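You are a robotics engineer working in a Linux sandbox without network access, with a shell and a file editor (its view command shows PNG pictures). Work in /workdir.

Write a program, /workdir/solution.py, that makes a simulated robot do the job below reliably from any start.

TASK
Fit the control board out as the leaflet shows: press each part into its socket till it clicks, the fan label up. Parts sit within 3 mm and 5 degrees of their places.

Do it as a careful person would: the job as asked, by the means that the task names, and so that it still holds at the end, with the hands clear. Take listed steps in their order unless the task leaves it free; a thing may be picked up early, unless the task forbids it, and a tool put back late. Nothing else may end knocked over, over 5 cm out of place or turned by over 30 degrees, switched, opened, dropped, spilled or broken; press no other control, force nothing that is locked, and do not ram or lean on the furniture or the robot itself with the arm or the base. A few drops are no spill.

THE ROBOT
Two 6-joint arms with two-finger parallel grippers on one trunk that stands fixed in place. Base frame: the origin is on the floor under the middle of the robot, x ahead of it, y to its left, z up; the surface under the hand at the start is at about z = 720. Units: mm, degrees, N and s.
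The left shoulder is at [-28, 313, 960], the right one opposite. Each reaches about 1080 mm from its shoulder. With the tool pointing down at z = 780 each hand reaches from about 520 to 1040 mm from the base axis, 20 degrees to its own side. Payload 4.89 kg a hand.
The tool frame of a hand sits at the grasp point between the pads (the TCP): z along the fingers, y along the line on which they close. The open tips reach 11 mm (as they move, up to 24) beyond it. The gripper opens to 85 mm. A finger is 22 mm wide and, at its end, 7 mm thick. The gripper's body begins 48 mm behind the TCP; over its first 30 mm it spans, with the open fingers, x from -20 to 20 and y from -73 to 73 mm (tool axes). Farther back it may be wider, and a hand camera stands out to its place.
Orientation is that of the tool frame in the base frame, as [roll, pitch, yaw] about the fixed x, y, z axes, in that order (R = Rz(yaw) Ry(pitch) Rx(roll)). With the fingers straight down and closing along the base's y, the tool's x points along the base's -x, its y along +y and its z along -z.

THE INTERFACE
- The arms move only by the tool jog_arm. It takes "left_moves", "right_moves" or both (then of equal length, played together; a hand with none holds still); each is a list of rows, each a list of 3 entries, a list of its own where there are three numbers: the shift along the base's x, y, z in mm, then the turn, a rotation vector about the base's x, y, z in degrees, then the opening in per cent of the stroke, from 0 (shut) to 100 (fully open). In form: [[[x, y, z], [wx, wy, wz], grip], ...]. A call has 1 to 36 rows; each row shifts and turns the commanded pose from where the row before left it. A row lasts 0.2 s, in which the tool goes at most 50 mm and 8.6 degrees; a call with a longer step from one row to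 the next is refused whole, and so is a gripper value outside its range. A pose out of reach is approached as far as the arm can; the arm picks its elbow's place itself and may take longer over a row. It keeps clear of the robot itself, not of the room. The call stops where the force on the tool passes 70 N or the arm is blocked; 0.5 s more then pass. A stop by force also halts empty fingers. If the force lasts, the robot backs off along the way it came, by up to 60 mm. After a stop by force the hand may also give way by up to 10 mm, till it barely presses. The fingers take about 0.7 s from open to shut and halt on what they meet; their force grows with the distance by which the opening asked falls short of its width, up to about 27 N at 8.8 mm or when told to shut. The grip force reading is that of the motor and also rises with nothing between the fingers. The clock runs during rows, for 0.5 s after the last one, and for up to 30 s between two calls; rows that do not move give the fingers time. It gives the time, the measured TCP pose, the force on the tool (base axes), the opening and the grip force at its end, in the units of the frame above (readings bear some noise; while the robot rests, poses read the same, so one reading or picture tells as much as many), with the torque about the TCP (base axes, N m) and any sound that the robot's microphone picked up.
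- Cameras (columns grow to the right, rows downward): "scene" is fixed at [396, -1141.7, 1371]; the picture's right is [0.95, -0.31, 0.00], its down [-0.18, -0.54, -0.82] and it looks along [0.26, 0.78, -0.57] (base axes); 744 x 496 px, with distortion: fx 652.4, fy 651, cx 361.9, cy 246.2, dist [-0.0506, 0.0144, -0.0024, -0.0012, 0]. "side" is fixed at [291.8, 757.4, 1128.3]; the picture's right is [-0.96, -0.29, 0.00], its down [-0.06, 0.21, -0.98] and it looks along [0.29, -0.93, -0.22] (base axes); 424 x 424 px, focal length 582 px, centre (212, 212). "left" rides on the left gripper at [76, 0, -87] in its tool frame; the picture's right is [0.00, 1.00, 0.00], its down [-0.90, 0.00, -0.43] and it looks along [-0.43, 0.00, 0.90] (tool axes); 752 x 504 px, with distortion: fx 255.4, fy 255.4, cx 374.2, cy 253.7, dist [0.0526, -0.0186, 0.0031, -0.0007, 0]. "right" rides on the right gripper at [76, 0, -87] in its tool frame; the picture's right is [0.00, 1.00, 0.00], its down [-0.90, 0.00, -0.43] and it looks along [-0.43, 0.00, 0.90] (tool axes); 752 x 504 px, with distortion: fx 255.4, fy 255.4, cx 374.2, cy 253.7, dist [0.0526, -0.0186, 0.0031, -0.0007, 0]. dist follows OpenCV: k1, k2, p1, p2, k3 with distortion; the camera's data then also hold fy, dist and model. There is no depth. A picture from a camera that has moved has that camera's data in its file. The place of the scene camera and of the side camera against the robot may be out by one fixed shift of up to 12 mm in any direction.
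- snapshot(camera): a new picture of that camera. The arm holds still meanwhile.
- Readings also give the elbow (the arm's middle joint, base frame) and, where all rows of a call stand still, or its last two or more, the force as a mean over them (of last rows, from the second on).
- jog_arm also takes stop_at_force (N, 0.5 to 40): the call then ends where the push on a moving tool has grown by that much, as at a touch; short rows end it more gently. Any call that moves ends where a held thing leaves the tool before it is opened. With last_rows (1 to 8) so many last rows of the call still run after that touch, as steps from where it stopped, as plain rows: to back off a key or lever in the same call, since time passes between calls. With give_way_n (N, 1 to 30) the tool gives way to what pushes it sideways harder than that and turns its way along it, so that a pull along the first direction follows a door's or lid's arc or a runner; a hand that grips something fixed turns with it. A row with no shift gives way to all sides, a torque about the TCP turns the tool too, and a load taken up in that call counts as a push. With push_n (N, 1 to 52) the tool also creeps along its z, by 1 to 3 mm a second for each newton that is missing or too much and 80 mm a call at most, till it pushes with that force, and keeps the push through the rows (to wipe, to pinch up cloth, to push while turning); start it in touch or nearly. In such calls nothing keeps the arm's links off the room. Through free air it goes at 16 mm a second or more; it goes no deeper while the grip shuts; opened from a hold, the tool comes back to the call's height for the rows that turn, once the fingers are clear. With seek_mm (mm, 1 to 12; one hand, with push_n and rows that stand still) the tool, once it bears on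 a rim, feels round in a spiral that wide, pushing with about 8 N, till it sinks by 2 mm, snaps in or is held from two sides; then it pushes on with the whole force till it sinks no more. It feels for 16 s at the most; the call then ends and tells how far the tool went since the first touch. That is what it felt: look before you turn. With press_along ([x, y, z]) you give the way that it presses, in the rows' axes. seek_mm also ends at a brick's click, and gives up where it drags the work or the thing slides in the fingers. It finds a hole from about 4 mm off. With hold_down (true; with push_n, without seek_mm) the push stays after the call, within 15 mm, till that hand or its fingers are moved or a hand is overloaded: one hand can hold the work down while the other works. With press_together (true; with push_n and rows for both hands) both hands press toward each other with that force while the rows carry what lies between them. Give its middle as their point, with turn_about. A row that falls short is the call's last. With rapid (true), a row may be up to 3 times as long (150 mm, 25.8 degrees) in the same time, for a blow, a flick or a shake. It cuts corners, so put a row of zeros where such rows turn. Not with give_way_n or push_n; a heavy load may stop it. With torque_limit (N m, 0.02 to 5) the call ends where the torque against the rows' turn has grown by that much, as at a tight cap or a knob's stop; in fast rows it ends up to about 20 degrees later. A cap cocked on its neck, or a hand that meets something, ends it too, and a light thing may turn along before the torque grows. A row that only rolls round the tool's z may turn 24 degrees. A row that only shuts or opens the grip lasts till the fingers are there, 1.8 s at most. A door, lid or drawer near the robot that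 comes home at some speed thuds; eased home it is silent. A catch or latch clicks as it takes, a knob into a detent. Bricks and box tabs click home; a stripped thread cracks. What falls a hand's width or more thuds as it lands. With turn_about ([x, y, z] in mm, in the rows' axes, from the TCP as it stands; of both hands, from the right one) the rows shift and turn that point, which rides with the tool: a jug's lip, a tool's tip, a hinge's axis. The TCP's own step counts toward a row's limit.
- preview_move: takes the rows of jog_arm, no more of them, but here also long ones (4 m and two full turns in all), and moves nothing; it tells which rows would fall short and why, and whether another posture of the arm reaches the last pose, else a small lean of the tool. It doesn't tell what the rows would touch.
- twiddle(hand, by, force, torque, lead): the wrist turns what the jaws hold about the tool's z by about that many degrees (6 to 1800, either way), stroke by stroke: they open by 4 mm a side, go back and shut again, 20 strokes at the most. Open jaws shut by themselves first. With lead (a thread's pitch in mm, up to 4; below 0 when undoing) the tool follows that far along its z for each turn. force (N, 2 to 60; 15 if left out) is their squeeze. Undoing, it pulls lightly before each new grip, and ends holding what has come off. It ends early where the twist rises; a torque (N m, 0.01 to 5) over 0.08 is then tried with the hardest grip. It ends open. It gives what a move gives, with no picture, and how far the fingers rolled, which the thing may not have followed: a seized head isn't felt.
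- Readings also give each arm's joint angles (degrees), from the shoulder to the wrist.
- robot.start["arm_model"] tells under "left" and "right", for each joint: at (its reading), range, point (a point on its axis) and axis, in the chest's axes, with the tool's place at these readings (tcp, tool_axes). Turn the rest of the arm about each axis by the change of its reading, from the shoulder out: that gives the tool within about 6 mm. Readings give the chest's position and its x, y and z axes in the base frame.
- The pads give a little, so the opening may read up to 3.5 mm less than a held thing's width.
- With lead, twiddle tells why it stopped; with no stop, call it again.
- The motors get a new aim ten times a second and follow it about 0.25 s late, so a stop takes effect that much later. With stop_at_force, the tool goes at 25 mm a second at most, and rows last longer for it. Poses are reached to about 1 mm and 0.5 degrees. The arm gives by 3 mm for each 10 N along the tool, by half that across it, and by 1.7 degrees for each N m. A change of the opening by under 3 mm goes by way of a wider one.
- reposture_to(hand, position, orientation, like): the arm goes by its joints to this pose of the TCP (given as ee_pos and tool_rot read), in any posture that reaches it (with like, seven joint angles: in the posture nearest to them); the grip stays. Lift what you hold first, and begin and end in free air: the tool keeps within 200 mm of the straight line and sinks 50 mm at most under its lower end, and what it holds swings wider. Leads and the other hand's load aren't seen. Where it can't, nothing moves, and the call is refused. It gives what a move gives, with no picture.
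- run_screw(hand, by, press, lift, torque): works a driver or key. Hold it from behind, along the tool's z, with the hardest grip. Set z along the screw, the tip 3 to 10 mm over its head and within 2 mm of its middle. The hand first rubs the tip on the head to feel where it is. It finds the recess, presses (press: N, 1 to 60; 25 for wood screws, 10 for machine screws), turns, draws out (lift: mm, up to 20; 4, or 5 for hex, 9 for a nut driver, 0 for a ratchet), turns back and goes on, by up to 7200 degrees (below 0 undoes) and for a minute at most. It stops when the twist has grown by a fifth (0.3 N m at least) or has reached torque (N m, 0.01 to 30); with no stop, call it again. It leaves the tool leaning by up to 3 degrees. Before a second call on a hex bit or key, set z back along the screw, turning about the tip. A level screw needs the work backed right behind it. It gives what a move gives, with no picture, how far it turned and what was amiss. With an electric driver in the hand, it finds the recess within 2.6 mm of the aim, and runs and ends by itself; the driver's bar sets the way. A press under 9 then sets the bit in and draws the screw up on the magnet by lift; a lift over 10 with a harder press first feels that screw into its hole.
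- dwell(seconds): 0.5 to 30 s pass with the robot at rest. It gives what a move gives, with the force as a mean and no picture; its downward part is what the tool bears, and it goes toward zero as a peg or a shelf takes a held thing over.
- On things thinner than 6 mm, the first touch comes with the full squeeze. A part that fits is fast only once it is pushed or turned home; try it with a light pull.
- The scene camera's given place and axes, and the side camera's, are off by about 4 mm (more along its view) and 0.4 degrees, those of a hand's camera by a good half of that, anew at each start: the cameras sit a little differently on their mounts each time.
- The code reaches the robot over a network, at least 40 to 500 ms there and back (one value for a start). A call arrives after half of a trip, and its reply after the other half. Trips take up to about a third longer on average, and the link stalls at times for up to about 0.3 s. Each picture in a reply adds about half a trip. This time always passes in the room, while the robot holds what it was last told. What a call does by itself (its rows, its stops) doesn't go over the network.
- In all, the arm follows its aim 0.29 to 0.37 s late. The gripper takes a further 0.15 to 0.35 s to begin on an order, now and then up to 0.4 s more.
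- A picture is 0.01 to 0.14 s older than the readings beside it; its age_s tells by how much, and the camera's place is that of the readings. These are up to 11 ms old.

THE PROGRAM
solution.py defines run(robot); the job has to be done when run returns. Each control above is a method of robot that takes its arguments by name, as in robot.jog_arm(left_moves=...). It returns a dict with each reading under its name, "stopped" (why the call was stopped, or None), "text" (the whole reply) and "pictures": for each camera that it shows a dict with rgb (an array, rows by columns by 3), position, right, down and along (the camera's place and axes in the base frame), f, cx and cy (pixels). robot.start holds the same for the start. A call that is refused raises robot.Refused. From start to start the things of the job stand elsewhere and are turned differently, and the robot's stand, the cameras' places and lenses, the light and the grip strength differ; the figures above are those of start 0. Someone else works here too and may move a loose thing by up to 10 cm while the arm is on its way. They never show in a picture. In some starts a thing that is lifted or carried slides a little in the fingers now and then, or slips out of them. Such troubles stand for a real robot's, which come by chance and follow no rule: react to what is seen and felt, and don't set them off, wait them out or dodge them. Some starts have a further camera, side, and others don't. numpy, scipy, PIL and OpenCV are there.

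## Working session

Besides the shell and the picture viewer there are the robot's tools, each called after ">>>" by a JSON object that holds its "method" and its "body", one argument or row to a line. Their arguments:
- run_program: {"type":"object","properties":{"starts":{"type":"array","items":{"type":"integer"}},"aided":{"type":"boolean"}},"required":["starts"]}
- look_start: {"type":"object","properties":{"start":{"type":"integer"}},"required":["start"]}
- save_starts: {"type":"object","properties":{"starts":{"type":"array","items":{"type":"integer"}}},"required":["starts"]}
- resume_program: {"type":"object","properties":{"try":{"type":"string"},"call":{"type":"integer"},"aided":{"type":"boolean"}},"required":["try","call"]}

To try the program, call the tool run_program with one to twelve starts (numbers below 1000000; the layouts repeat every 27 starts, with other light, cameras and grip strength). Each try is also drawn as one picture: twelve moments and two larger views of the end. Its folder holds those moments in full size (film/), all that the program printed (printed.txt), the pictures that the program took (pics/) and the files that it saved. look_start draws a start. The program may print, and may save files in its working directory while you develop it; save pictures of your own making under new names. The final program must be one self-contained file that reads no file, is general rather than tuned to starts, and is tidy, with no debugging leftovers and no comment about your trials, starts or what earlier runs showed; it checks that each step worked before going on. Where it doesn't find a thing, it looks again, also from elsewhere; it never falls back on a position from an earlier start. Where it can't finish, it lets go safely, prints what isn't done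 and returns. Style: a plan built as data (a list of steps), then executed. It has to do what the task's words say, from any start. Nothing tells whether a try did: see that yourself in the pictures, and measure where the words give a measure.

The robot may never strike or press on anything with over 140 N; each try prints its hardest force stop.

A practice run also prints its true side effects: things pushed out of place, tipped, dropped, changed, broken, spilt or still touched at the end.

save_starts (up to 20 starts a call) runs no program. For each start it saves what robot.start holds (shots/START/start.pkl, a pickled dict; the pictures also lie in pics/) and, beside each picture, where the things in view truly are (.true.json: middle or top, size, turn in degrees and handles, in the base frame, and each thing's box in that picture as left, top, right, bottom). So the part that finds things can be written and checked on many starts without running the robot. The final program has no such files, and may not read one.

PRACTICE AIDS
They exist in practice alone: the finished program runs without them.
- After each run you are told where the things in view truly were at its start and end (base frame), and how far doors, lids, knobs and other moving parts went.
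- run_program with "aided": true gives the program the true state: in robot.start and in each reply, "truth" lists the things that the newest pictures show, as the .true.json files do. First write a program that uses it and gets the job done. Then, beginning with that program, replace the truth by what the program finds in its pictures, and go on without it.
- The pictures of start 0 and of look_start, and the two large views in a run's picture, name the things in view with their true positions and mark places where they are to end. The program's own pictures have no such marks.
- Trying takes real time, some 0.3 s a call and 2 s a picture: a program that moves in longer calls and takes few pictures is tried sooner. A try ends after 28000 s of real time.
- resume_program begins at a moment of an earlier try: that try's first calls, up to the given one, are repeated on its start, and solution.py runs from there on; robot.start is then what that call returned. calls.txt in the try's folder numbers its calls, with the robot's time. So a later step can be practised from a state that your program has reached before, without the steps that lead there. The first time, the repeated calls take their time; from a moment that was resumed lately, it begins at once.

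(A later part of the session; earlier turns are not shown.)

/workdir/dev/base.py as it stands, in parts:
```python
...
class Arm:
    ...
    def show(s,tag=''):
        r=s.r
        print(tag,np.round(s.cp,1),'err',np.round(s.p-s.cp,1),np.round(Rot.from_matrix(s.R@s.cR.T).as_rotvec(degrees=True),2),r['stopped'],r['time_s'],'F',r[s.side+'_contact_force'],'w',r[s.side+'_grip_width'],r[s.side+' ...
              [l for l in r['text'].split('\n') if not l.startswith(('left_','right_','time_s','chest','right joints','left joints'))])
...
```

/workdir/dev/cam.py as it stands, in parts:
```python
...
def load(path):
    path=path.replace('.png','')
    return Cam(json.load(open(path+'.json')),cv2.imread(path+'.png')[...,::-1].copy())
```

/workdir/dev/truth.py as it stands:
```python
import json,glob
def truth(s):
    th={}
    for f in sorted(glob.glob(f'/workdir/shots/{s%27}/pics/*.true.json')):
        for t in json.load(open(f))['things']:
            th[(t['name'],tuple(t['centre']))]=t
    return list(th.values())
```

View /workdir/pics/t.png

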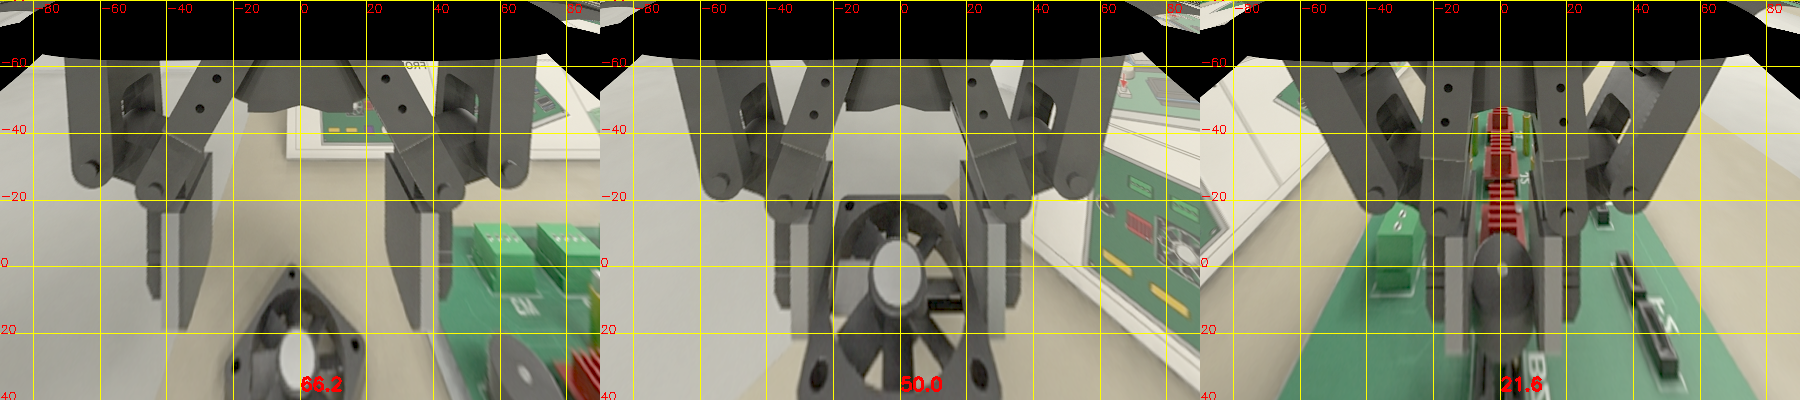

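```bash
mkdir -p /workdir/dev/src; cd /workdir/dev/src; cat > 10_base.py <<'E'
"""Fit out the control board: find each part with the hand camera and press it into its socket.

Lengths are in mm, angles in degrees, forces in N. A pose is a 4 x 4 matrix. The board's frame
lies in the middle of its top face, x along its lettering and y toward the leaflet. A part's
frame lies in the middle of its foot, x along its lettering and z up as it sits in its socket.
"""
from dataclasses import dataclass
from functools import cached_property
from itertools import product

import cv2
import numpy as np
from scipy.optimize import least_squares
from scipy.spatial import ConvexHull
from scipy.spatial.transform import Rotation

TABLE = 720.0
BOARD_TOP = TABLE + 12.0
X, Y, Z = np.eye(3)


class Failed(Exception):
    """A step that could not be done."""


# ------------------------------------------------------------------ geometry

def turn(vector):
    return Rotation.from_rotvec(vector, degrees=True).as_matrix()


def turn_vector(matrix):
    return Rotation.from_matrix(matrix[:3, :3]).as_rotvec(degrees=True)


def pose(position=(0, 0, 0), axes=np.eye(3)):
    matrix = np.eye(4)
    matrix[:3, :3], matrix[:3, 3] = axes, position
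    return matrix


def upright(x, y, z, yaw=0.0):
    return pose((x, y, z), turn(yaw * Z))


def shifted(matrix, shift):
    return pose(matrix[:3, 3] + shift, matrix[:3, :3])


def transform(matrix, points):
    return np.asarray(points, float) @ matrix[:3, :3].T + matrix[:3, 3]


def inverse(matrix):
    return np.linalg.inv(matrix)


def unit(vectors):
    return vectors / (np.linalg.norm(vectors, axis=-1, keepdims=True) + 1e-9)


def wrap(angle):
    return (angle + 180) % 360 - 180


def bearing(vector):
    return np.degrees(np.arctan2(vector[1], vector[0]))


def angle_between(a, b):
    return np.degrees(np.arccos(np.clip(unit(a) @ unit(b), -1, 1)))


def swing(a, b):
    """The shortest turn, as a vector, that takes direction a to direction b."""
    return unit(np.cross(a, b)) * angle_between(a, b)


def distance(a, b):
    return np.linalg.norm(a[:3, 3] - b[:3, 3])


def steps(low, high, pitch):
    return np.linspace(low, high, int(np.ceil((high - low) / pitch)) + 1)


def box_points(low, high, pitch):
    """Points on the surface of a box."""
    points = np.array(list(product(*(steps(a, b, pitch) for a, b in zip(low, high)))))
    return points[np.any(np.isclose(points, low) | np.isclose(points, high), axis=1)]


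E
cat > 30_hand.py <<'E'
# ------------------------------------------------------------------ the hand and the arm

STROKE = 85.0
DOWN = np.diag([-1.0, 1.0, -1.0])
CAMERA = np.array([76.0, 0.0, -87.0])
SHOULDER = np.array([60.0, -420.0, 960.0])
WRIST_LENGTH, WRIST_LINK, WRIST_OFFSET, ARM_LENGTH = 242.0, 100.0, 133.0, 808.0


def tool_axes(yaw, tilt=0.0):
    """The tool pointing down, or tilted toward the bearing yaw, with its camera trailing."""
    return turn(yaw * Z) @ turn(-tilt * Y) @ DOWN


def tip_reach(opening):
    """How far the finger tips stand out beyond the tool's centre."""
    return min(24.0, np.sqrt(57.15 ** 2 - (opening / 2 - 4.9) ** 2) - 32.0)


def finger_boxes(opening):
    half, tip = opening / 2, tip_reach(opening)
    finger = [((-11, half, tip - 37), (11, half + 7.5, tip)),
              ((-8, half + 7, tip - 37), (8, half + 12.5, tip - 9)),
              ((-17, half - 1, tip - 70), (17, half + 35, tip - 37))]
    mirrored = [((a[0], -b[1], a[2]), (b[0], -a[1], b[2])) for a, b in finger]
    return finger + mirrored + [((-20, -73, -80), (20, 73, -48))]


def arm_posture(tool):
    """The shoulder's pan, the wrist's roll and the places of the two wrist joints."""
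    wrist = transform(tool, (0, 0, -WRIST_LENGTH))
    out = wrist - SHOULDER
    pan = bearing(out) - np.degrees(np.arcsin(min(1, WRIST_OFFSET / np.hypot(*out[:2]))))
    across = turn(pan * Z) @ Y
    link = unit(np.cross(tool[:3, 2], across))
    roll = np.degrees(np.arctan2(link @ tool[:3, 1], -link @ tool[:3, 0]))
    return pan, roll, wrist, wrist - WRIST_LINK * link - WRIST_OFFSET * across


def reachable(tool):
    pan, roll, wrist, forearm = arm_posture(tool)
    return (np.hypot(*(wrist - SHOULDER)[:2]) > 260 and abs(roll) < 165
            and 260 < np.linalg.norm(forearm - SHOULDER) < ARM_LENGTH)


def lean_and_yaw(tool):
    """A tool's orientation as a lean from straight down and a yaw within the wrist's range."""
    lean = swing(-Z, tool[:3, 2])
    yaw = bearing((turn(-lean) @ tool[:3, :3] @ DOWN)[:, 0])
    pan, roll = arm_posture(tool)[:2]
    return np.r_[lean, pan - roll + wrap(yaw - pan + roll)]


def way(start, end, pace, turn_pace):
    """The poses of a straight move that eases in and out."""
    a, b = lean_and_yaw(start), lean_and_yaw(end)
    length = max(distance(start, end) / pace, np.linalg.norm(b - a) / turn_pace, 1e-3)
    count = int(np.ceil(length)) + (2 if length > 1 else 0)
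    weights = np.minimum(np.minimum(np.arange(1, count + 1), np.arange(count, 0, -1)) / 2.5, 1)
    poses = []
    for share in np.cumsum(weights) / weights.sum():
        angles = a + share * (b - a)
        poses.append(pose(start[:3, 3] + share * (end - start)[:3, 3],
                          turn(angles[:3]) @ tool_axes(angles[3])))
    return poses


class Arm:
    """One arm: its newest readings and its moves."""

    def __init__(self, robot, side):
        self.robot, self.side, self.reading, self.opening = robot, side, robot.start, STROKE

    @property
    def tool(self):
        angles = self.reading[self.side + "_tool_rot"]
        return pose(self.reading[self.side + "_ee_pos"],
                    Rotation.from_euler("xyz", angles, degrees=True).as_matrix())

    @property
    def width(self):
        return self.reading[self.side + "_grip_width"]

    def follow(self, poses, rest=1, **options):
        """Go through the poses, one a row. Tells whether the move ran to its end."""
        grip = float(np.clip(100 * self.opening / STROKE, 0, 100))
        poses = [self.tool] + poses
        rows = [[(b - a)[:3, 3].tolist(), turn_vector(b @ inverse(a)).tolist(), grip]
                for a, b in zip(poses, poses[1:])] + [[[0, 0, 0], [0, 0, 0], grip]] * rest
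        for first in range(0, len(rows), 36):
            moves = {self.side + "_moves": rows[first:first + 36]}
            self.reading = self.robot.jog_arm(**moves, **options)
            if self.reading["stopped"]:
                return False
        return True

    def move(self, *goals, pace=45.0, rest=1, **options):
        starts = (self.tool,) + goals
        poses = [p for a, b in zip(starts, goals) for p in way(a, b, pace, 8.0)]
        return self.follow(poses, rest, **options)

    def settle(self, goal, tolerance=0.4):
        """Work off what a move has left over."""
        for _ in range(6):
            off = (goal - self.tool)[:3, 3]
            if (np.hypot(*off[:2]) < tolerance and abs(off[2]) < 1.5
                    and np.linalg.norm(turn_vector(goal @ inverse(self.tool))) < 0.5):
                break
            if not self.move(goal, rest=0):
                return False
        return True

    def set_opening(self, opening):
        self.opening = opening
        self.follow([], rest=3)


E
cat > 40_view.py <<'E'
# ------------------------------------------------------------------ pictures

def sample(image, pixels):
    """An image's values between its pixels."""
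    flat = np.asarray(pixels, np.float32).reshape(-1, 2)
    padded = np.zeros((-(-len(flat) // 1024) * 1024, 2), np.float32)
    padded[:len(flat)] = flat
    values = cv2.remap(image, padded.reshape(-1, 1024, 2), None, cv2.INTER_LINEAR)
    return values.reshape((-1,) + image.shape[2:])[:len(flat)].reshape(pixels.shape[:-1] + image.shape[2:])


class View:
    """A picture of the hand camera, with the hand as it stood."""

    def __init__(self, picture, tool, opening, mount):
        self.rgb, self.tool, self.opening = picture["rgb"], tool, opening
        left, _, right = np.linalg.svd([picture["right"], picture["down"], picture["along"]])
        self.given = pose(picture["position"], (left @ right).T)
        self.focal = np.array([picture["f"], picture.get("fy", picture["f"])])
        self.centre = np.array([picture["cx"], picture["cy"]])
        self.distortion = np.array(picture.get("dist", np.zeros(5)), float)
        self.remount(mount)

    def remount(self, mount):
        """Correct the camera's given place by a shift and a turn in its own axes."""
        self.camera = self.given @ pose(mount[:3], turn(mount[3:]))
        self.eye = self.camera[:3, 3]

    def project(self, points):
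        local = (points - self.eye) @ self.camera[:3, :3]
        x, y = (np.clip(local[..., k] / np.maximum(local[..., 2], 1), -1.7, 1.7) for k in (0, 1))
        k1, k2, p1, p2, k3 = self.distortion
        r2 = np.minimum(x * x + y * y, 3.4)
        gain = 1 + r2 * (k1 + r2 * (k2 + r2 * k3))
        return self.centre + self.focal * np.stack([x * gain + 2 * p1 * x * y + p2 * (r2 + 2 * x * x),
                                                    y * gain + 2 * p2 * x * y + p1 * (r2 + 2 * y * y)], -1)

    def scale(self, point):
        """Pixels per mm at a point."""
        return self.focal[0] / max((point - self.eye) @ self.camera[:3, 2], 1)

    def rectify(self, image, frame, half, pitch):
        """The image as laid onto the xy plane of a frame, and the points that its pixels show."""
        xs, ys = (np.arange(-h, h + pitch / 2, pitch) for h in half)
        points = transform(frame, np.stack(np.meshgrid(xs, ys, [0]), -1)[:, :, 0])
        return sample(image, self.project(points)), points

    @cached_property
    def free(self):
        """1 where the picture shows the room, 0 where the hand is in the way."""
        mask = np.zeros(self.rgb.shape[:2], np.uint8)
        mask[3:-3, 3:-3] = 1
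        for low, high in finger_boxes(self.opening):
            outline = self.project(transform(self.tool, box_points(low, high, 25)))
            cv2.fillConvexPoly(mask, cv2.convexHull(outline.round().astype(np.int32)), 0)
        return cv2.erode(mask, np.ones((3, 3), np.uint8)).astype(np.float32)

    @cached_property
    def colour(self):
        """The picture in units of the grey table, with the colour cast taken out."""
        image = cv2.GaussianBlur(self.rgb.astype(np.float32), (0, 0), 0.6) + 4
        return image


E
cat > 50_board.py <<'E'
# ------------------------------------------------------------------ finding the board

def outline_points():
    """Points on the white outlines printed round the sockets, and the lines' directions."""
    points, directions = [], []
    for x, y, width, depth in OUTLINES:
        for side in (-0.5, 0.5):
            for share in np.linspace(-0.4, 0.4, int(width / 2)):
                points.append((x + share * width, y + side * depth, 0))
                directions.append(X)
            for share in np.linspace(-0.4, 0.4, int(depth / 2)):
                points.append((x + side * width, y + share * depth, 0))
                directions.append(Y)
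    return np.array(points), np.array(directions)


OUTLINE_POINTS, OUTLINE_DIRECTIONS = outline_points()


def spot_board(view):
    """The rough pose of the green plate of the board's size, or None."""
    red, green, blue = np.moveaxis(view.colour, -1, 0)
    is_green = ((green > 1.25 * red) & (green > 1.1 * blue)) * view.free
    plan, points = view.rectify(is_green, upright(700, -400, BOARD_TOP), (500, 600), 2)
    plan = cv2.morphologyEx((plan > 0.5).astype(np.uint8), cv2.MORPH_CLOSE, np.ones((5, 5), np.uint8))
    contours = cv2.findContours(plan, cv2.RETR_EXTERNAL, cv2.CHAIN_APPROX_SIMPLE)[0]
    cv2.drawContours(plan, contours, -1, 1, cv2.FILLED)
    best, board = 0.6, None
    grid = np.stack(np.meshgrid(*[np.arange(-180, 181, 2.0)] * 2), -1)
    for yaw in np.arange(-150, -29, 2.0):
        outside = (np.abs(grid @ turn(yaw * Z)[:2, :2]) - BOARD_HALF).max(-1)
        inner, rim = outside < 0, (outside > 0) & (outside < 16)
        match = cv2.filter2D(plan.astype(np.float32), -1, inner / inner.sum() - 0.5 * rim / rim.sum())
        _, value, _, (column, row) = cv2.minMaxLoc(match)
        if value > best:
            best, board = value, upright(*points[row, column], yaw)
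    return board


def find_outlines(view, board, reach):
    """Which outline points show within some pixels of their place, where, and the lines' normals."""
    points = transform(board, OUTLINE_POINTS)
    pixels = view.project(points)
    along = unit(view.project(transform(board, OUTLINE_POINTS + 0.2 * OUTLINE_DIRECTIONS)) - pixels)
    normal = along[:, ::-1] * (1, -1)
    offsets = np.arange(-reach - 2, reach + 2.01, 0.25)
    lines = pixels[:, None] + offsets[:, None] * normal[:, None]
    red = np.ascontiguousarray(view.colour[..., 0])
    profile = np.log(sum(sample(red, lines + k * along[:, None]) for k in (-1, 0, 1)) + 1e-3)
    ridge = profile[:, 8:-8] - np.maximum(profile[:, :-16], profile[:, 16:])
    peak = (2 * profile[:, 8:-8] - profile[:, :-16] - profile[:, 16:] - 9 * (ridge < 0.15)).argmax(1)
    seen = ((ridge[np.arange(len(peak)), peak] > 0.2) & (peak > 0) & (peak < ridge.shape[1] - 1)
            & (sample(view.free, pixels) > 0.99))
    return seen, (pixels + offsets[8:-8][peak, None] * normal)[seen], normal[seen]


def align_outlines(view, board):
    """The pose near a rough one at which most of the outlines lie on thin white lines."""
    red = np.log(view.colour[..., 0])
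    lines = np.clip(cv2.morphologyEx(red, cv2.MORPH_TOPHAT, np.ones((5, 5), np.uint8)), 0, 0.6)
    lines = cv2.GaussianBlur(lines * view.free, (0, 0), 1)
    shifts = np.array(list(product(steps(-12, 12, 1), steps(-12, 12, 1), [0])))
    best, found = -1, board
    for yaw in steps(-4, 4, 0.5):
        turned = board @ upright(0, 0, 0, yaw)
        points = transform(turned, OUTLINE_POINTS[::2]) + shifts[:, None]
        scores = sample(lines, view.project(points)).mean(1)
        if scores.max() > best:
            best, found = scores.max(), shifted(turned, shifts[scores.argmax()])
    return found


def fit_board(views, board, mount, calibrate):
    """Fit the board's pose, and the camera's mount if asked, to the outlines in the views.

    Also gives the share of the outline points that were found at their places.
    """
    def apply(x):
        for view in views:
            view.remount(x[3:] if calibrate else mount)
        return board @ upright(x[0], x[1], 0, x[2])

    def misses(x):
        points = transform(apply(x), OUTLINE_POINTS)
        return np.concatenate([((view.project(points[seen]) - pixels) * normal).sum(1)
                               for view, (seen, pixels, normal) in zip(views, found)])

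    x = np.r_[0, 0, 0, mount] if calibrate else np.zeros(3)
    prior = np.array([0.02] * 3 + [0.2] * 3 + [1.0] * 3)[:len(x)]
    for reach in (5, 4, 3, 2, 2):
        found = [find_outlines(view, apply(x), reach) for view in views]
        x = least_squares(lambda x: np.r_[misses(x), prior * x], x, loss="cauchy", f_scale=0.15 * reach).x
    share = (np.abs(misses(x)) < 0.6).sum() / (len(views) * len(OUTLINE_POINTS))
    return apply(x), (x[3:] if calibrate else mount), share


E
cat > 20_data.py <<'E'
BOARD_HALF = np.array([130.0, 80.0])
OUTLINES = [(-104, 56, 25.6, 20.9), (-62, 56, 25.6, 20.9), (-10, 54, 27.8, 17.8), (30, 54, 27.8, 17.8),
            (70, 54, 27.8, 17.8), (-84, 4, 45.8, 28.9), (-10, 6, 28.1, 24.3), (30, 6, 28.1, 24.3),
            (70, 6, 28.1, 24.3), (104, 8, 20.3, 19.0), (-94, -48, 38.2, 30.9), (-2, -50, 25.6, 20.8),
            (44, -50, 31.8, 8.9), (90, -50, 31.8, 8.9)]


E
cd ..; cat > lib.py <<'E'
import glob,pickle,sys,time,json
exec(''.join(open(f).read() for f in sorted(glob.glob('/workdir/dev/src/*.py'))))
np.set_printoptions(suppress=True,linewidth=220,precision=2)
E
python3 - <<'E'
from lib import *
from truth import truth
for s in range(27):
    d=pickle.load(open(f'../shots/{s}/start.pkl','rb'))
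    class Rb: start=d
    a=Arm(Rb,'right'); t=time.time()
    b=None
    for cam in ('right','scene'):
        v=View(d['pictures'][cam],a.tool,a.width,np.zeros(6))
        if cam=='scene': v.free=np.ones(v.rgb.shape[:2],np.float32)
        bb=spot_board(v)
        if b is None: b=bb
        print(s,cam,None if bb is None else (bb[:2,3],round(bearing(bb[:,0]))),end=' ')
    if b is not None:
        P=transform(inverse(b),[t['centre'] for t in truth(s)]); print(P.min(0)[:2].round(),P.max(0)[:2].round(),end='')
    print(' j',d['right_joint angles'][0],d['right_joint angles'][-1],np.round(arm_posture(a.tool)[:2],1))
E
```

```text
0 right None 0 scene (array([ 802., -376.]), -90) [-284. -256.] [363.  85.] j -37.7 -37.7 [-37.5 -37.6]
1 right None 1 scene (array([ 728., -344.]), -90) [-299. -224.] [302. 233.] j -38.0 -38.0 [-37.8 -37.8]
2 right (array([ 732., -444.]), -90) 2 scene (array([ 732., -438.]), -90) [-295. -212.] [295. 119.] j -38.5 -38.5 [-38.3 -38.3]
3 right None 3 scene (array([ 740., -332.]), -90) [-260. -244.] [289. 100.] j -42.2 -42.3 [-42.1 -42.2]
4 right (array([ 724., -446.]), -90) 4 scene (array([ 730., -440.]), -90) [-261. -212.] [242. 136.] j -32.4 -32.4 [-32.3 -32.3]
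5 right (array([ 632., -346.]), -90) 5 scene (array([ 630., -342.]), -90) [-315. -234.] [271. 146.] j -46.4 -46.4 [-46.3 -46.3]
6 right (array([ 584., -594.]), -90) 6 scene (array([ 588., -576.]), -90) [-292. -304.] [222. 161.] j -30.9 -30.9 [-30.7 -30.7]
7 right (array([ 736., -442.]), -90) 7 scene (array([ 736., -452.]), -90) [-314. -279.] [181. 107.] j -27.9 -27.9 [-27.7 -27.7]
8 right None 8 scene (array([ 854., -328.]), -90) [-290. -254.] [346. 111.] j -33.8 -33.8 [-33.6 -33.6]
9 right (array([ 684., -444.]), -90) 9 scene (array([ 700., -424.]), -90) [-305. -228.] [228. 141.] j -40.4 -40.5 [-40.3 -40.4]
10 right (array([ 732., -336.]), -90) 10 scene (array([ 736., -356.]), -90) [-263. -261.] [333. 121.] j -24.6 -24.6 [-24.4 -24.4]
11 right (array([ 734., -342.]), -90) 11 scene (array([ 734., -338.]), -90) [-313. -220.] [270. 134.] j -25.8 -25.8 [-25.6 -25.6]
12 right (array([ 200., -774.]), -90) 12 scene (array([ 746., -378.]), -90) [-698.  255.] [-84. 711.] j -42.9 -43.0 [-42.7 -42.8]
13 right (array([ 734., -442.]), -90) 13 scene (array([ 728., -434.]), -90) [-305. -168.] [266.  88.] j -38.0 -38.1 [-37.8 -37.9]
14 right (array([ 346., -758.]), -90) 14 scene (array([ 884., -376.]), -90) [-694.  284.] [-54. 645.] j -29.9 -29.9 [-29.7 -29.7]
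15 right (array([ 734., -348.]), -90) 15 scene (array([ 738., -328.]), -90) [-284. -253.] [280. 119.] j -34.0 -34.0 [-33.8 -33.8]
16 right (array([ 686., -390.]), -90) 16 scene (array([ 682., -398.]), -90) [-304. -222.] [277. 201.] j -30.2 -30.3 [-30. -30.]
17 right (array([ 728., -338.]), -90) 17 scene (array([ 734., -336.]), -90) [-295. -268.] [222. 105.] j -29.8 -29.7 [-29.5 -29.5]
18 right (array([ 678., -444.]), -92) 18 scene (array([ 678., -444.]), -90) [-295. -226.] [288. 142.] j -34.6 -34.7 [-34.4 -34.5]
19 right (array([ 762., -472.]), -90) 19 scene (array([ 782., -430.]), -90) [-348. -250.] [239. 103.] j -48.8 -48.9 [-48.6 -48.7]
20 right (array([ 834., -340.]), -90) 20 scene (array([ 844., -342.]), -90) [-298. -238.] [260. 113.] j -19.8 -19.8 [-19.7 -19.7]
21 right (array([ 250., -758.]), -90) 21 scene (array([ 786., -386.]), -90) [-671.  246.] [-116.  683.] j -47.5 -47.5 [-47.3 -47.4]
22 right (array([ 786., -388.]), -90) 22 scene (array([ 786., -392.]), -90) [-263. -251.] [276. 110.] j -45.2 -45.2 [-44.9 -45. ]
23 right (array([ 684., -490.]), -90) 23 scene (array([ 688., -488.]), -90) [-317. -231.] [239. 139.] j -36.1 -36.1 [-35.9 -35.9]
24 right (array([ 728., -350.]), -90) 24 scene (array([ 730., -352.]), -90) [-323. -260.] [188. 136.] j -24.7 -24.7 [-24.6 -24.6]
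25 right (array([ 734., -390.]), -90) 25 scene (array([ 744., -396.]), -90) [-311. -252.] [292. 164.] j -33.2 -33.2 [-33.  -33.1]
26 right (array([ 784., -444.]), -90) 26 scene (array([ 792., -440.]), -90) [-313. -304.] [256. 114.] j -27.5 -27.5 [-27.3 -27.3]
```

```bash
cd /workdir/dev; sed -i 's/inner \/ inner.sum() - 0.5 \* rim \/ rim.sum()/inner \/ inner.sum() - 1.5 * rim \/ rim.sum()/' src/50_board.py
cat > harness.py <<'E'


# ---- development harness
import pickle as _pickle
LOG = []
class _Spy:
    def __init__(s, robot): s._r = robot; s.start = robot.start; s.Refused = robot.Refused; s.n = 0; s.last = robot.start
    def __getattr__(s, name):
        def call(**k):
            r = getattr(s._r, name)(**k); s.n += 1
            if name == 'snapshot':
                LOG.append(dict(n=s.n, pic={a: b for a, b in r['pictures'][k['camera']].items() if a != 'rgb'}, cam=k['camera'], truth=r.get('truth'),
                                read={a: b for a, b in s.last.items() if a not in ('pictures', 'truth', 'arm_model')}))
            elif name != 'preview_move':
                s.last = r
                extra = [l[:160] for l in r['text'].split('\n') if not l.startswith(('left_', 'right_', 'time_s', 'chest', 'right joints', 'left joints', 'stops so far', 'truth', 'stopped: None'))]
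                opts = {a: b for a, b in k.items() if not a.endswith('moves')}
                CALLS.append(f"{s.n} t={r['time_s']} {r['right_ee_pos']} {r['right_tool_rot']} F{r['right_contact_force']} w{r['right_grip_width']} {opts or ''} {r['stopped'] or ''} {' | '.join(extra)}")
            return r
        return call
CALLS = []
_run = run
def run(robot):
    global SPY
    SPY = _Spy(robot)
    try:
        _run(SPY)
    finally:
        _pickle.dump(LOG, open('log.pkl', 'wb'))
        open('trace.txt', 'w').write('\n'.join(CALLS) + '\n')
E
cat > t_survey.py <<'E'
def run(robot):
    left=Arm(robot,'left'); arm=Arm(robot,'right')
    left.follow([pose(left.tool[:3,3]+(np.array([450,250,1080])-left.tool[:3,3])*k/10,left.tool[:3,:3]) for k in range(1,11)])
    mount=np.zeros(6)
    def look(T):
        print(reachable(T),arm.move(T,rest=2),(arm.tool-T)[:3,3].round(1))
        return View(robot.snapshot(camera='right')['pictures']['right'],arm.tool,arm.width,mount)
    v=look(pose((600,-430,1080),tool_axes(0,12)))
    board=spot_board(v); print(board[:2,3],bearing(board[:,0]))
    def over(x,y,z,yaw,tilt=0): return board@pose((x,y,z-BOARD_TOP),tool_axes(90+yaw,tilt))
    vs=[look(over(0,35,845,0))]
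    board=align_outlines(vs[0],board); print(board[:2,3],bearing(board[:,0]))
    vs+=[look(over(-40,0,830,80)),look(over(40,0,830,-80)),look(over(0,-40,810,0,30))]
    board,mount,share=fit_board(vs,board,mount,True); print(board[:2,3],bearing(board[:,0]),mount.round(2),share)
    for x,y in [(230,-140),(0,-140),(-230,-140),(-230,70),(0,70),(230,70)]:
        for tilt in range(0,40,5):
            T=over(x,y-tilt,900,0,tilt)
            if reachable(T): break
        look(T)
E
cat src/*.py t_survey.py harness.py > ../solution.py
```

```text
(no output)
```

>>> {"method": "run_program", "body": {
  "starts": [27,28,30,33,35,39,41,43],
  "aided": true
}}

```text
start 27: the program ran to its end; ended at 43 s after 23 calls; force stops 0; side effects: none; picture: runs/011_start27/film.png
truly, at the start (base frame, mm): controller module middle [632.0, -455.0, 729.0], turned 55.0 degrees; motor driver middle [636.0, -92.0, 731.0], turned 78.0 degrees; motor driver middle [881.0, -109.0, 731.0], turned 84.0 degrees; motor driver middle [887.0, -367.0, 731.0], turned -78.0 degrees; relay middle [565.0, -273.0, 732.0], turned 118.0 degrees; relay middle [662.0, -313.0, 732.0], turned -38.0 degrees; terminal plug middle [731.0, -618.0, 731.0], turned 147.0 degrees; terminal plug middle [641.0, -381.0, 731.0], turned -29.0 degrees; terminal plug middle [687.0, -575.0, 731.0], turned -123.0 degrees; fuse middle [558.0, -429.0, 724.0], turned -42.0 degrees; fuse middle [546.0, -184.0, 724.0], turned 78.0 degrees; display module middle [669.0, -179.0, 729.0], turned -174.0 degrees; radio module middle [734.0, -178.0, 729.0], turned 164.0 degrees; buzzer middle [844.0, -739.0, 730.0], turned 137.0 degrees; push-on knob middle [807.0, -206.0, 728.0], turned 45.0 degrees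; cooling fan middle [808.0, -590.0, 727.0], turned -141.0 degrees
truly, at the end (base frame, mm): controller module middle [632.0, -455.0, 729.0], turned 55.0 degrees; motor driver middle [636.0, -92.0, 731.0], turned 78.0 degrees; motor driver middle [881.0, -109.0, 731.0], turned 84.0 degrees; motor driver middle [887.0, -367.0, 731.0], turned -78.0 degrees; relay middle [565.0, -273.0, 732.0], turned 118.0 degrees; relay middle [662.0, -313.0, 732.0], turned -38.0 degrees; terminal plug middle [731.0, -618.0, 731.0], turned 147.0 degrees; terminal plug middle [641.0, -381.0, 731.0], turned -29.0 degrees; terminal plug middle [687.0, -575.0, 731.0], turned -123.0 degrees; fuse middle [558.0, -429.0, 724.0], turned -42.0 degrees; fuse middle [546.0, -184.0, 724.0], turned 78.0 degrees; display module middle [669.0, -179.0, 729.0], turned -174.0 degrees; radio module middle [734.0, -178.0, 729.0], turned 164.0 degrees; buzzer middle [844.0, -739.0, 730.0], turned 137.0 degrees; push-on knob middle [807.0, -206.0, 728.0], turned 45.0 degrees; cooling fan middle [808.0, -590.0, 727.0], turned -141.0 degrees
True True [ 1.1  0.3 -0.3]
[ 784. -392.] -89.99999999999999
True True [ 0.2 -0.6 -1. ]
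[ 782. -395.] -89.99999999999999
True True [-1.6  0.4  1.5]
True True [-0.3 -0.9 -0.5]
True True [0.7 0.2 0.9]
[ 782.61505491 -395.01560401] -89.93945316252004 [-0.12 -0.58  0.09 -0.19  0.08 -0.03] 0.4719311377245509
True True [-0.3  0.8 -0.7]
True True [ 0.7 -0.6 -1.5]
True True [ 0.1 -2.7  0.4]
True True [-1.9  2.3 -0.3]
True True [ 2.6 -1.4 -0.6]
True True [0.1 0.5 1. ]

start 28: the program ran to its end; ended at 41 s after 23 calls; force stops 0; side effects: none; picture: runs/011_start28/film.png
truly, at the start (base frame, mm): controller module middle [507.0, -332.0, 729.0], turned 140.0 degrees; motor driver middle [961.0, -89.0, 731.0], turned 80.0 degrees; motor driver middle [777.0, -60.0, 731.0], turned 156.0 degrees; motor driver middle [519.0, -88.0, 731.0], turned 60.0 degrees; relay middle [689.0, -147.0, 732.0], turned 94.0 degrees; relay middle [608.0, -104.0, 732.0], turned -139.0 degrees; terminal plug middle [701.0, -507.0, 731.0], turned -120.0 degrees; terminal plug middle [634.0, -603.0, 731.0], turned -83.0 degrees; terminal plug middle [833.0, -342.0, 731.0], turned -112.0 degrees; fuse middle [842.0, -269.0, 724.0], turned -91.0 degrees; fuse middle [504.0, -155.0, 724.0], turned -40.0 degrees; display module middle [718.0, -45.0, 729.0], turned -68.0 degrees; radio module middle [516.0, -257.0, 729.0], turned -35.0 degrees; buzzer middle [697.0, -592.0, 730.0], turned -179.0 degrees; push-on knob middle [852.0, -442.0, 728.0], turned 32.0 degrees; cooling fan middle [900.0, -646.0, 727.0], turned -8.0 degrees
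truly, at the end (base frame, mm): controller module middle [507.0, -332.0, 729.0], turned 140.0 degrees; motor driver middle [961.0, -89.0, 731.0], turned 80.0 degrees; motor driver middle [777.0, -60.0, 731.0], turned 156.0 degrees; motor driver middle [519.0, -88.0, 731.0], turned 60.0 degrees; relay middle [689.0, -147.0, 732.0], turned 94.0 degrees; relay middle [608.0, -104.0, 732.0], turned -139.0 degrees; terminal plug middle [701.0, -507.0, 731.0], turned -120.0 degrees; terminal plug middle [634.0, -603.0, 731.0], turned -83.0 degrees; terminal plug middle [833.0, -342.0, 731.0], turned -112.0 degrees; fuse middle [842.0, -269.0, 724.0], turned -91.0 degrees; fuse middle [504.0, -155.0, 724.0], turned -40.0 degrees; display module middle [718.0, -45.0, 729.0], turned -68.0 degrees; radio module middle [516.0, -257.0, 729.0], turned -35.0 degrees; buzzer middle [697.0, -592.0, 730.0], turned -179.0 degrees; push-on knob middle [852.0, -442.0, 728.0], turned 32.0 degrees; cooling fan middle [900.0, -646.0, 727.0], turned -8.0 degrees
True True [-0.2  0.2 -0.1]
[ 734. -338.] -89.99999999999999
True True [-0.6  0.2  3.1]
[ 732. -343.] -89.99999999999999
True True [ 0.8  0.7 -2.7]
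True True [ 0.4 -1.3 -0.9]
True True [ 0.3 -0.5  0.6]
[ 732.32571228 -345.51311916] -90.01753893054027 [-0.94 -0.78  2.74 -0.01 -0.33  0.09] 0.48914670658682635
True True [-2.4  0.7 -0.2]
True True [ 2.5 -1.4 -1.9]
True True [0.5 1.5 2.5]
True True [ 0.9 -0.7  0.3]
True True [-2.4  0.3 -0.1]
True True [-0.2  0.1 -1.9]

start 30: the program ran to its end; ended at 39 s after 23 calls; force stops 0; side effects: none; picture: runs/011_start30/film.png
truly, at the start (base frame, mm): controller module middle [497.0, -348.0, 729.0], turned 78.0 degrees; motor driver middle [743.0, -72.0, 731.0], turned -86.0 degrees; motor driver middle [586.0, -378.0, 731.0], turned 104.0 degrees; motor driver middle [648.0, -165.0, 731.0], turned 20.0 degrees; relay middle [496.0, -130.0, 732.0], turned 1.0 degrees; relay middle [715.0, -156.0, 732.0], turned 139.0 degrees; terminal plug middle [730.0, -573.0, 731.0], turned 24.0 degrees; terminal plug middle [778.0, -504.0, 731.0], turned -164.0 degrees; terminal plug middle [706.0, -523.0, 731.0], turned -64.0 degrees; fuse middle [830.0, -205.0, 727.0], turned -1.0 degrees; fuse middle [840.0, -430.0, 724.0], turned 134.0 degrees; display module middle [676.0, -89.0, 729.0], turned 48.0 degrees; radio module middle [582.0, -621.0, 729.0], turned -61.0 degrees; buzzer middle [831.0, -590.0, 730.0], turned 171.0 degrees; push-on knob middle [626.0, -570.0, 728.0], turned 38.0 degrees; cooling fan middle [598.0, -493.0, 727.0], turned 33.0 degrees
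truly, at the end (base frame, mm): controller module middle [497.0, -348.0, 729.0], turned 78.0 degrees; motor driver middle [743.0, -72.0, 731.0], turned -86.0 degrees; motor driver middle [586.0, -378.0, 731.0], turned 104.0 degrees; motor driver middle [648.0, -165.0, 731.0], turned 20.0 degrees; relay middle [496.0, -130.0, 732.0], turned 1.0 degrees; relay middle [715.0, -156.0, 732.0], turned 139.0 degrees; terminal plug middle [730.0, -573.0, 731.0], turned 24.0 degrees; terminal plug middle [778.0, -504.0, 731.0], turned -164.0 degrees; terminal plug middle [706.0, -523.0, 731.0], turned -64.0 degrees; fuse middle [830.0, -205.0, 727.0], turned -1.0 degrees; fuse middle [840.0, -430.0, 724.0], turned 134.0 degrees; display module middle [676.0, -89.0, 729.0], turned 48.0 degrees; radio module middle [582.0, -621.0, 729.0], turned -61.0 degrees; buzzer middle [831.0, -590.0, 730.0], turned 171.0 degrees; push-on knob middle [626.0, -570.0, 728.0], turned 38.0 degrees; cooling fan middle [598.0, -493.0, 727.0], turned 33.0 degrees
True True [-2.2  2.2  1.8]
[ 734. -346.] -89.99999999999999
True True [ 1.2 -1.9 -2.4]
[ 733. -345.] -90.5
True True [ 1.6 -1.7  1.9]
True True [-0.5  1.  -1.4]
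True True [ 0.6  0.5 -0.6]
[ 732.9126851  -345.29605928] -89.41442641911881 [-1.8   0.85 -3.19 -0.15  0.67 -0.63] 0.5026197604790419
True True [-1.1  3.1  2.2]
True True [ 1.2 -2.  -0.1]
True True [-0.3 -1.7  1.1]
True True [ 1.  -2.1 -1.6]
True True [-1.8  1.5  0.7]
True True [ 0.   2.8 -1.4]

start 33: the program ran to its end; ended at 45 s after 23 calls; force stops 0; side effects: none; picture: runs/011_start33/film.png
truly, at the start (base frame, mm): controller module middle [519.0, -302.0, 729.0], turned -31.0 degrees; motor driver middle [450.0, -606.0, 731.0], turned 155.0 degrees; motor driver middle [546.0, -381.0, 731.0], turned 163.0 degrees; motor driver middle [549.0, -436.0, 731.0], turned -9.0 degrees; relay middle [694.0, -462.0, 732.0], turned -47.0 degrees; relay middle [280.0, -555.0, 732.0], turned -100.0 degrees; terminal plug middle [476.0, -669.0, 731.0], turned 163.0 degrees; terminal plug middle [590.0, -729.0, 731.0], turned -14.0 degrees; terminal plug middle [375.0, -651.0, 731.0], turned -95.0 degrees; fuse middle [593.0, -441.0, 724.0], turned 178.0 degrees; fuse middle [745.0, -314.0, 724.0], turned 74.0 degrees; display module middle [481.0, -378.0, 729.0], turned -170.0 degrees; radio module middle [687.0, -523.0, 729.0], turned 166.0 degrees; buzzer middle [549.0, -797.0, 730.0], turned 31.0 degrees; push-on knob middle [612.0, -816.0, 728.0], turned 51.0 degrees; cooling fan middle [362.0, -549.0, 727.0], turned -31.0 degrees
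truly, at the end (base frame, mm): controller module middle [519.0, -302.0, 729.0], turned -31.0 degrees; motor driver middle [450.0, -606.0, 731.0], turned 155.0 degrees; motor driver middle [546.0, -381.0, 731.0], turned 163.0 degrees; motor driver middle [549.0, -436.0, 731.0], turned -9.0 degrees; relay middle [694.0, -462.0, 732.0], turned -47.0 degrees; relay middle [280.0, -555.0, 732.0], turned -100.0 degrees; terminal plug middle [476.0, -669.0, 731.0], turned 163.0 degrees; terminal plug middle [590.0, -729.0, 731.0], turned -14.0 degrees; terminal plug middle [375.0, -651.0, 731.0], turned -95.0 degrees; fuse middle [593.0, -441.0, 724.0], turned 178.0 degrees; fuse middle [745.0, -314.0, 724.0], turned 74.0 degrees; display module middle [481.0, -378.0, 729.0], turned -170.0 degrees; radio module middle [687.0, -523.0, 729.0], turned 166.0 degrees; buzzer middle [549.0, -797.0, 730.0], turned 31.0 degrees; push-on knob middle [612.0, -816.0, 728.0], turned 51.0 degrees; cooling fan middle [362.0, -549.0, 727.0], turned -31.0 degrees
True True [-0.3 -1.7 -0.2]
[ 584. -594.] -89.99999999999999
True True [-0.1  0.7  1.8]
[ 583. -596.] -90.5
True True [ 0.5  1.7 -0.9]
True True [-1.5 -0.6 -1.4]
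True True [ 0.2 -0.   0.8]
[ 582.97313667 -596.06185661] -89.4315059103059 [-1.34 -1.71  1.74 -0.16  0.51 -0.69] 0.5187125748502994
True True [-1.8  0.   0. ]
True True [ 1.9  0.6 -0.4]
True True [-0.6 -1.  -1.2]
True True [-0.2  0.6  1.7]
True True [ 0.2 -1.2 -1.2]
True True [1.  1.6 0.9]

start 35: the program ran to its end; ended at 42 s after 23 calls; force stops 0; side effects: none; picture: runs/011_start35/film.png
truly, at the start (base frame, mm): controller module middle [711.0, -208.0, 729.0], turned -116.0 degrees; motor driver middle [600.0, -292.0, 731.0], turned 45.0 degrees; motor driver middle [705.0, -387.0, 731.0], turned 89.0 degrees; motor driver middle [818.0, -105.0, 731.0], turned 118.0 degrees; relay middle [771.0, -114.0, 732.0], turned -82.0 degrees; relay middle [965.0, -38.0, 732.0], turned 49.0 degrees; terminal plug middle [874.0, -674.0, 731.0], turned 153.0 degrees; terminal plug middle [676.0, -434.0, 731.0], turned 124.0 degrees; terminal plug middle [959.0, -617.0, 731.0], turned -97.0 degrees; fuse middle [725.0, -144.0, 724.0], turned -3.0 degrees; fuse middle [601.0, -150.0, 724.0], turned -107.0 degrees; display module middle [677.0, -295.0, 729.0], turned 148.0 degrees; radio module middle [614.0, -443.0, 729.0], turned 14.0 degrees; buzzer middle [897.0, -570.0, 730.0], turned -160.0 degrees; push-on knob middle [849.0, -586.0, 728.0], turned -168.0 degrees; cooling fan middle [773.0, -551.0, 727.0], turned -69.0 degrees
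truly, at the end (base frame, mm): controller module middle [711.0, -208.0, 729.0], turned -116.0 degrees; motor driver middle [600.0, -292.0, 731.0], turned 45.0 degrees; motor driver middle [705.0, -387.0, 731.0], turned 89.0 degrees; motor driver middle [818.0, -105.0, 731.0], turned 118.0 degrees; relay middle [771.0, -114.0, 732.0], turned -82.0 degrees; relay middle [965.0, -38.0, 732.0], turned 49.0 degrees; terminal plug middle [874.0, -674.0, 731.0], turned 153.0 degrees; terminal plug middle [676.0, -434.0, 731.0], turned 124.0 degrees; terminal plug middle [959.0, -617.0, 731.0], turned -97.0 degrees; fuse middle [725.0, -144.0, 724.0], turned -3.0 degrees; fuse middle [601.0, -150.0, 724.0], turned -107.0 degrees; display module middle [677.0, -295.0, 729.0], turned 148.0 degrees; radio module middle [614.0, -443.0, 729.0], turned 14.0 degrees; buzzer middle [897.0, -570.0, 730.0], turned -160.0 degrees; push-on knob middle [849.0, -586.0, 728.0], turned -168.0 degrees; cooling fan middle [773.0, -551.0, 727.0], turned -69.0 degrees
True True [-2.1 -0.8  1.2]
[ 828. -344.] -89.99999999999999
True True [ 2.2  0.7 -0.4]
[ 831. -346.] -89.99999999999999
True True [-0.5  0.1 -0.4]
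True True [ 0.6  1.2 -0.5]
True True [-2.1 -1.   0.5]
[ 833.377012   -346.29604321] -90.05353536807846 [ 0.85  0.46  1.43 -0.45 -0.18  0.09] 0.42327844311377244
True True [ 1.5  1.4 -0.4]
True True [ 0.1 -0.1 -1. ]
True True [-1.2  0.4  2.3]
True True [-1.3 -0.7 -2. ]
True True [ 1.7 -0.5  1.1]
True True [0.2 1.1 0.4]

start 39: the program ran to its end; ended at 40 s after 23 calls; force stops 0; side effects: none; picture: runs/011_start39/film.png
truly, at the start (base frame, mm): controller module middle [594.0, -402.0, 729.0], turned 92.0 degrees; motor driver middle [576.0, -268.0, 731.0], turned 151.0 degrees; motor driver middle [491.0, -269.0, 731.0], turned -46.0 degrees; motor driver middle [734.0, -179.0, 731.0], turned -9.0 degrees; relay middle [515.0, -353.0, 732.0], turned 38.0 degrees; relay middle [743.0, -76.0, 732.0], turned -104.0 degrees; terminal plug middle [627.0, -605.0, 731.0], turned -126.0 degrees; terminal plug middle [527.0, -614.0, 731.0], turned 27.0 degrees; terminal plug middle [693.0, -584.0, 731.0], turned 115.0 degrees; fuse middle [639.0, -478.0, 726.0], turned -146.0 degrees; fuse middle [911.0, -135.0, 724.0], turned 104.0 degrees; display module middle [611.0, -175.0, 729.0], turned -166.0 degrees; radio module middle [782.0, -118.0, 729.0], turned 97.0 degrees; buzzer middle [455.0, -391.0, 730.0], turned 44.0 degrees; push-on knob middle [556.0, -461.0, 728.0], turned 127.0 degrees; cooling fan middle [607.0, -690.0, 727.0], turned 155.0 degrees
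truly, at the end (base frame, mm): controller module middle [594.0, -402.0, 729.0], turned 92.0 degrees; motor driver middle [576.0, -268.0, 731.0], turned 151.0 degrees; motor driver middle [491.0, -269.0, 731.0], turned -46.0 degrees; motor driver middle [734.0, -179.0, 731.0], turned -9.0 degrees; relay middle [515.0, -353.0, 732.0], turned 38.0 degrees; relay middle [743.0, -76.0, 732.0], turned -104.0 degrees; terminal plug middle [627.0, -605.0, 731.0], turned -126.0 degrees; terminal plug middle [527.0, -614.0, 731.0], turned 27.0 degrees; terminal plug middle [693.0, -584.0, 731.0], turned 115.0 degrees; fuse middle [639.0, -478.0, 726.0], turned -146.0 degrees; fuse middle [911.0, -135.0, 724.0], turned 104.0 degrees; display module middle [611.0, -175.0, 729.0], turned -166.0 degrees; radio module middle [782.0, -118.0, 729.0], turned 97.0 degrees; buzzer middle [455.0, -391.0, 730.0], turned 44.0 degrees; push-on knob middle [556.0, -461.0, 728.0], turned 127.0 degrees; cooling fan middle [607.0, -690.0, 727.0], turned 155.0 degrees
True True [0.1 0.3 0.6]
[ 732. -394.] -89.99999999999999
True True [-0.7 -0.2 -0.2]
[ 731. -397.] -89.99999999999999
True True [ 0.5 -0.2 -0.1]
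True True [ 0.1  0.1 -0.1]
True True [0.7 0.6 0.6]
[ 733.47761232 -396.3635432 ] -89.6841067103508 [-1.03  1.36  0.71 -0.27  0.42  0.06] 0.5422904191616766
True True [-0.5 -0.6  0.3]
True True [-0.2  0.2 -0.3]
True True [0.6 0.4 0.1]
True True [ 0.3 -0.4 -0.3]
True True [ 0.1 -0.9  0.3]
True True [-0.2  0.6  0.9]

start 41: the program ran to its end; ended at 51 s after 23 calls; force stops 0; side effects: none; picture: runs/011_start41/film.png
truly, at the start (base frame, mm): controller module middle [886.0, -152.0, 729.0], turned -144.0 degrees; motor driver middle [758.0, -316.0, 731.0], turned 34.0 degrees; motor driver middle [892.0, -88.0, 731.0], turned -27.0 degrees; motor driver middle [756.0, -64.0, 731.0], turned -56.0 degrees; relay middle [991.0, -347.0, 732.0], turned 5.0 degrees; relay middle [766.0, -267.0, 732.0], turned -156.0 degrees; terminal plug middle [645.0, -421.0, 731.0], turned -65.0 degrees; terminal plug middle [755.0, -472.0, 731.0], turned 158.0 degrees; terminal plug middle [932.0, -704.0, 731.0], turned 63.0 degrees; fuse middle [813.0, -223.0, 724.0], turned 91.0 degrees; fuse middle [991.0, -279.0, 724.0], turned -115.0 degrees; display module middle [983.0, -558.0, 729.0], turned 139.0 degrees; radio module middle [630.0, -470.0, 729.0], turned 82.0 degrees; buzzer middle [685.0, -299.0, 730.0], turned 107.0 degrees; push-on knob middle [714.0, -561.0, 728.0], turned -26.0 degrees; cooling fan middle [859.0, -643.0, 727.0], turned 38.0 degrees
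truly, at the end (base frame, mm): controller module middle [886.0, -152.0, 729.0], turned -144.0 degrees; motor driver middle [758.0, -316.0, 731.0], turned 34.0 degrees; motor driver middle [892.0, -88.0, 731.0], turned -27.0 degrees; motor driver middle [756.0, -64.0, 731.0], turned -56.0 degrees; relay middle [991.0, -347.0, 732.0], turned 5.0 degrees; relay middle [766.0, -267.0, 732.0], turned -156.0 degrees; terminal plug middle [645.0, -421.0, 731.0], turned -65.0 degrees; terminal plug middle [755.0, -472.0, 731.0], turned 158.0 degrees; terminal plug middle [932.0, -704.0, 731.0], turned 63.0 degrees; fuse middle [813.0, -223.0, 724.0], turned 91.0 degrees; fuse middle [991.0, -279.0, 724.0], turned -115.0 degrees; display module middle [983.0, -558.0, 729.0], turned 139.0 degrees; radio module middle [630.0, -470.0, 729.0], turned 82.0 degrees; buzzer middle [685.0, -299.0, 730.0], turned 107.0 degrees; push-on knob middle [714.0, -561.0, 728.0], turned -26.0 degrees; cooling fan middle [859.0, -643.0, 727.0], turned 38.0 degrees
True True [-0.1  0.7  0. ]
[ 880. -392.] -89.99999999999999
True True [-0.6 -0.4 -0.1]
[ 879. -394.] -89.99999999999999
True True [ 0.6 -0.1  0.2]
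True True [0.2 0.5 0. ]
True True [ 0.8  0.8 -0.3]
[ 879.6324019 -393.8238313] -90.2656327298675 [ 0.47  0.48 -0.49 -0.44 -0.06  0.26] 0.2967814371257485
True True [0.1 0.1 0.3]
True True [-0.  -0.2 -0.2]
True True [-0.6  0.4  0.2]
True True [ 0.9 -0.5 -0.7]
True True [-0.6  1.1  0.2]
True True [ 0.4 -0.6  0.3]

start 43: the program ran to its end; ended at 41 s after 23 calls; force stops 0; side effects: none; picture: runs/011_start43/film.png
truly, at the start (base frame, mm): controller module middle [887.0, -98.0, 729.0], turned 123.0 degrees; motor driver middle [668.0, -167.0, 731.0], turned -17.0 degrees; motor driver middle [497.0, -169.0, 731.0], turned 161.0 degrees; motor driver middle [809.0, -86.0, 731.0], turned -132.0 degrees; relay middle [710.0, -223.0, 732.0], turned -140.0 degrees; relay middle [637.0, -218.0, 732.0], turned 112.0 degrees; terminal plug middle [671.0, -602.0, 731.0], turned 79.0 degrees; terminal plug middle [695.0, -667.0, 731.0], turned -48.0 degrees; terminal plug middle [464.0, -365.0, 731.0], turned -65.0 degrees; fuse middle [539.0, -236.0, 724.0], turned -166.0 degrees; fuse middle [675.0, -111.0, 724.0], turned -42.0 degrees; display module middle [554.0, -103.0, 729.0], turned 160.0 degrees; radio module middle [512.0, -378.0, 729.0], turned 20.0 degrees; buzzer middle [561.0, -350.0, 730.0], turned -172.0 degrees; push-on knob middle [516.0, -564.0, 728.0], turned -44.0 degrees; cooling fan middle [597.0, -575.0, 727.0], turned 55.0 degrees
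truly, at the end (base frame, mm): controller module middle [887.0, -98.0, 729.0], turned 123.0 degrees; motor driver middle [668.0, -167.0, 731.0], turned -17.0 degrees; motor driver middle [497.0, -169.0, 731.0], turned 161.0 degrees; motor driver middle [809.0, -86.0, 731.0], turned -132.0 degrees; relay middle [710.0, -223.0, 732.0], turned -140.0 degrees; relay middle [637.0, -218.0, 732.0], turned 112.0 degrees; terminal plug middle [671.0, -602.0, 731.0], turned 79.0 degrees; terminal plug middle [695.0, -667.0, 731.0], turned -48.0 degrees; terminal plug middle [464.0, -365.0, 731.0], turned -65.0 degrees; fuse middle [539.0, -236.0, 724.0], turned -166.0 degrees; fuse middle [675.0, -111.0, 724.0], turned -42.0 degrees; display module middle [554.0, -103.0, 729.0], turned 160.0 degrees; radio module middle [512.0, -378.0, 729.0], turned 20.0 degrees; buzzer middle [561.0, -350.0, 730.0], turned -172.0 degrees; push-on knob middle [516.0, -564.0, 728.0], turned -44.0 degrees; cooling fan middle [597.0, -575.0, 727.0], turned 55.0 degrees
True True [ 0.2 -0.6 -0.4]
[ 684. -390.] -89.99999999999999
True True [-0.2  0.2  0. ]
[ 682. -394.] -89.99999999999999
True True [ 0.8 -0.3  0.8]
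True True [0.3 0.6 1. ]
True True [-0.1  0.2 -0.3]
[ 683.09649156 -394.80009921] -89.91247044186495 [-0.98 -2.55  4.41 -0.35  0.1   0.02] 0.4666916167664671
True True [ 0.5 -0.4  0.4]
True True [ 0.1  0.4 -0.4]
True True [-0.9  0.1  0.2]
True True [ 0.6 -0.1 -0.3]
True True [-0.1 -0.5  0.2]
True True [1.2 0.4 0. ]
```

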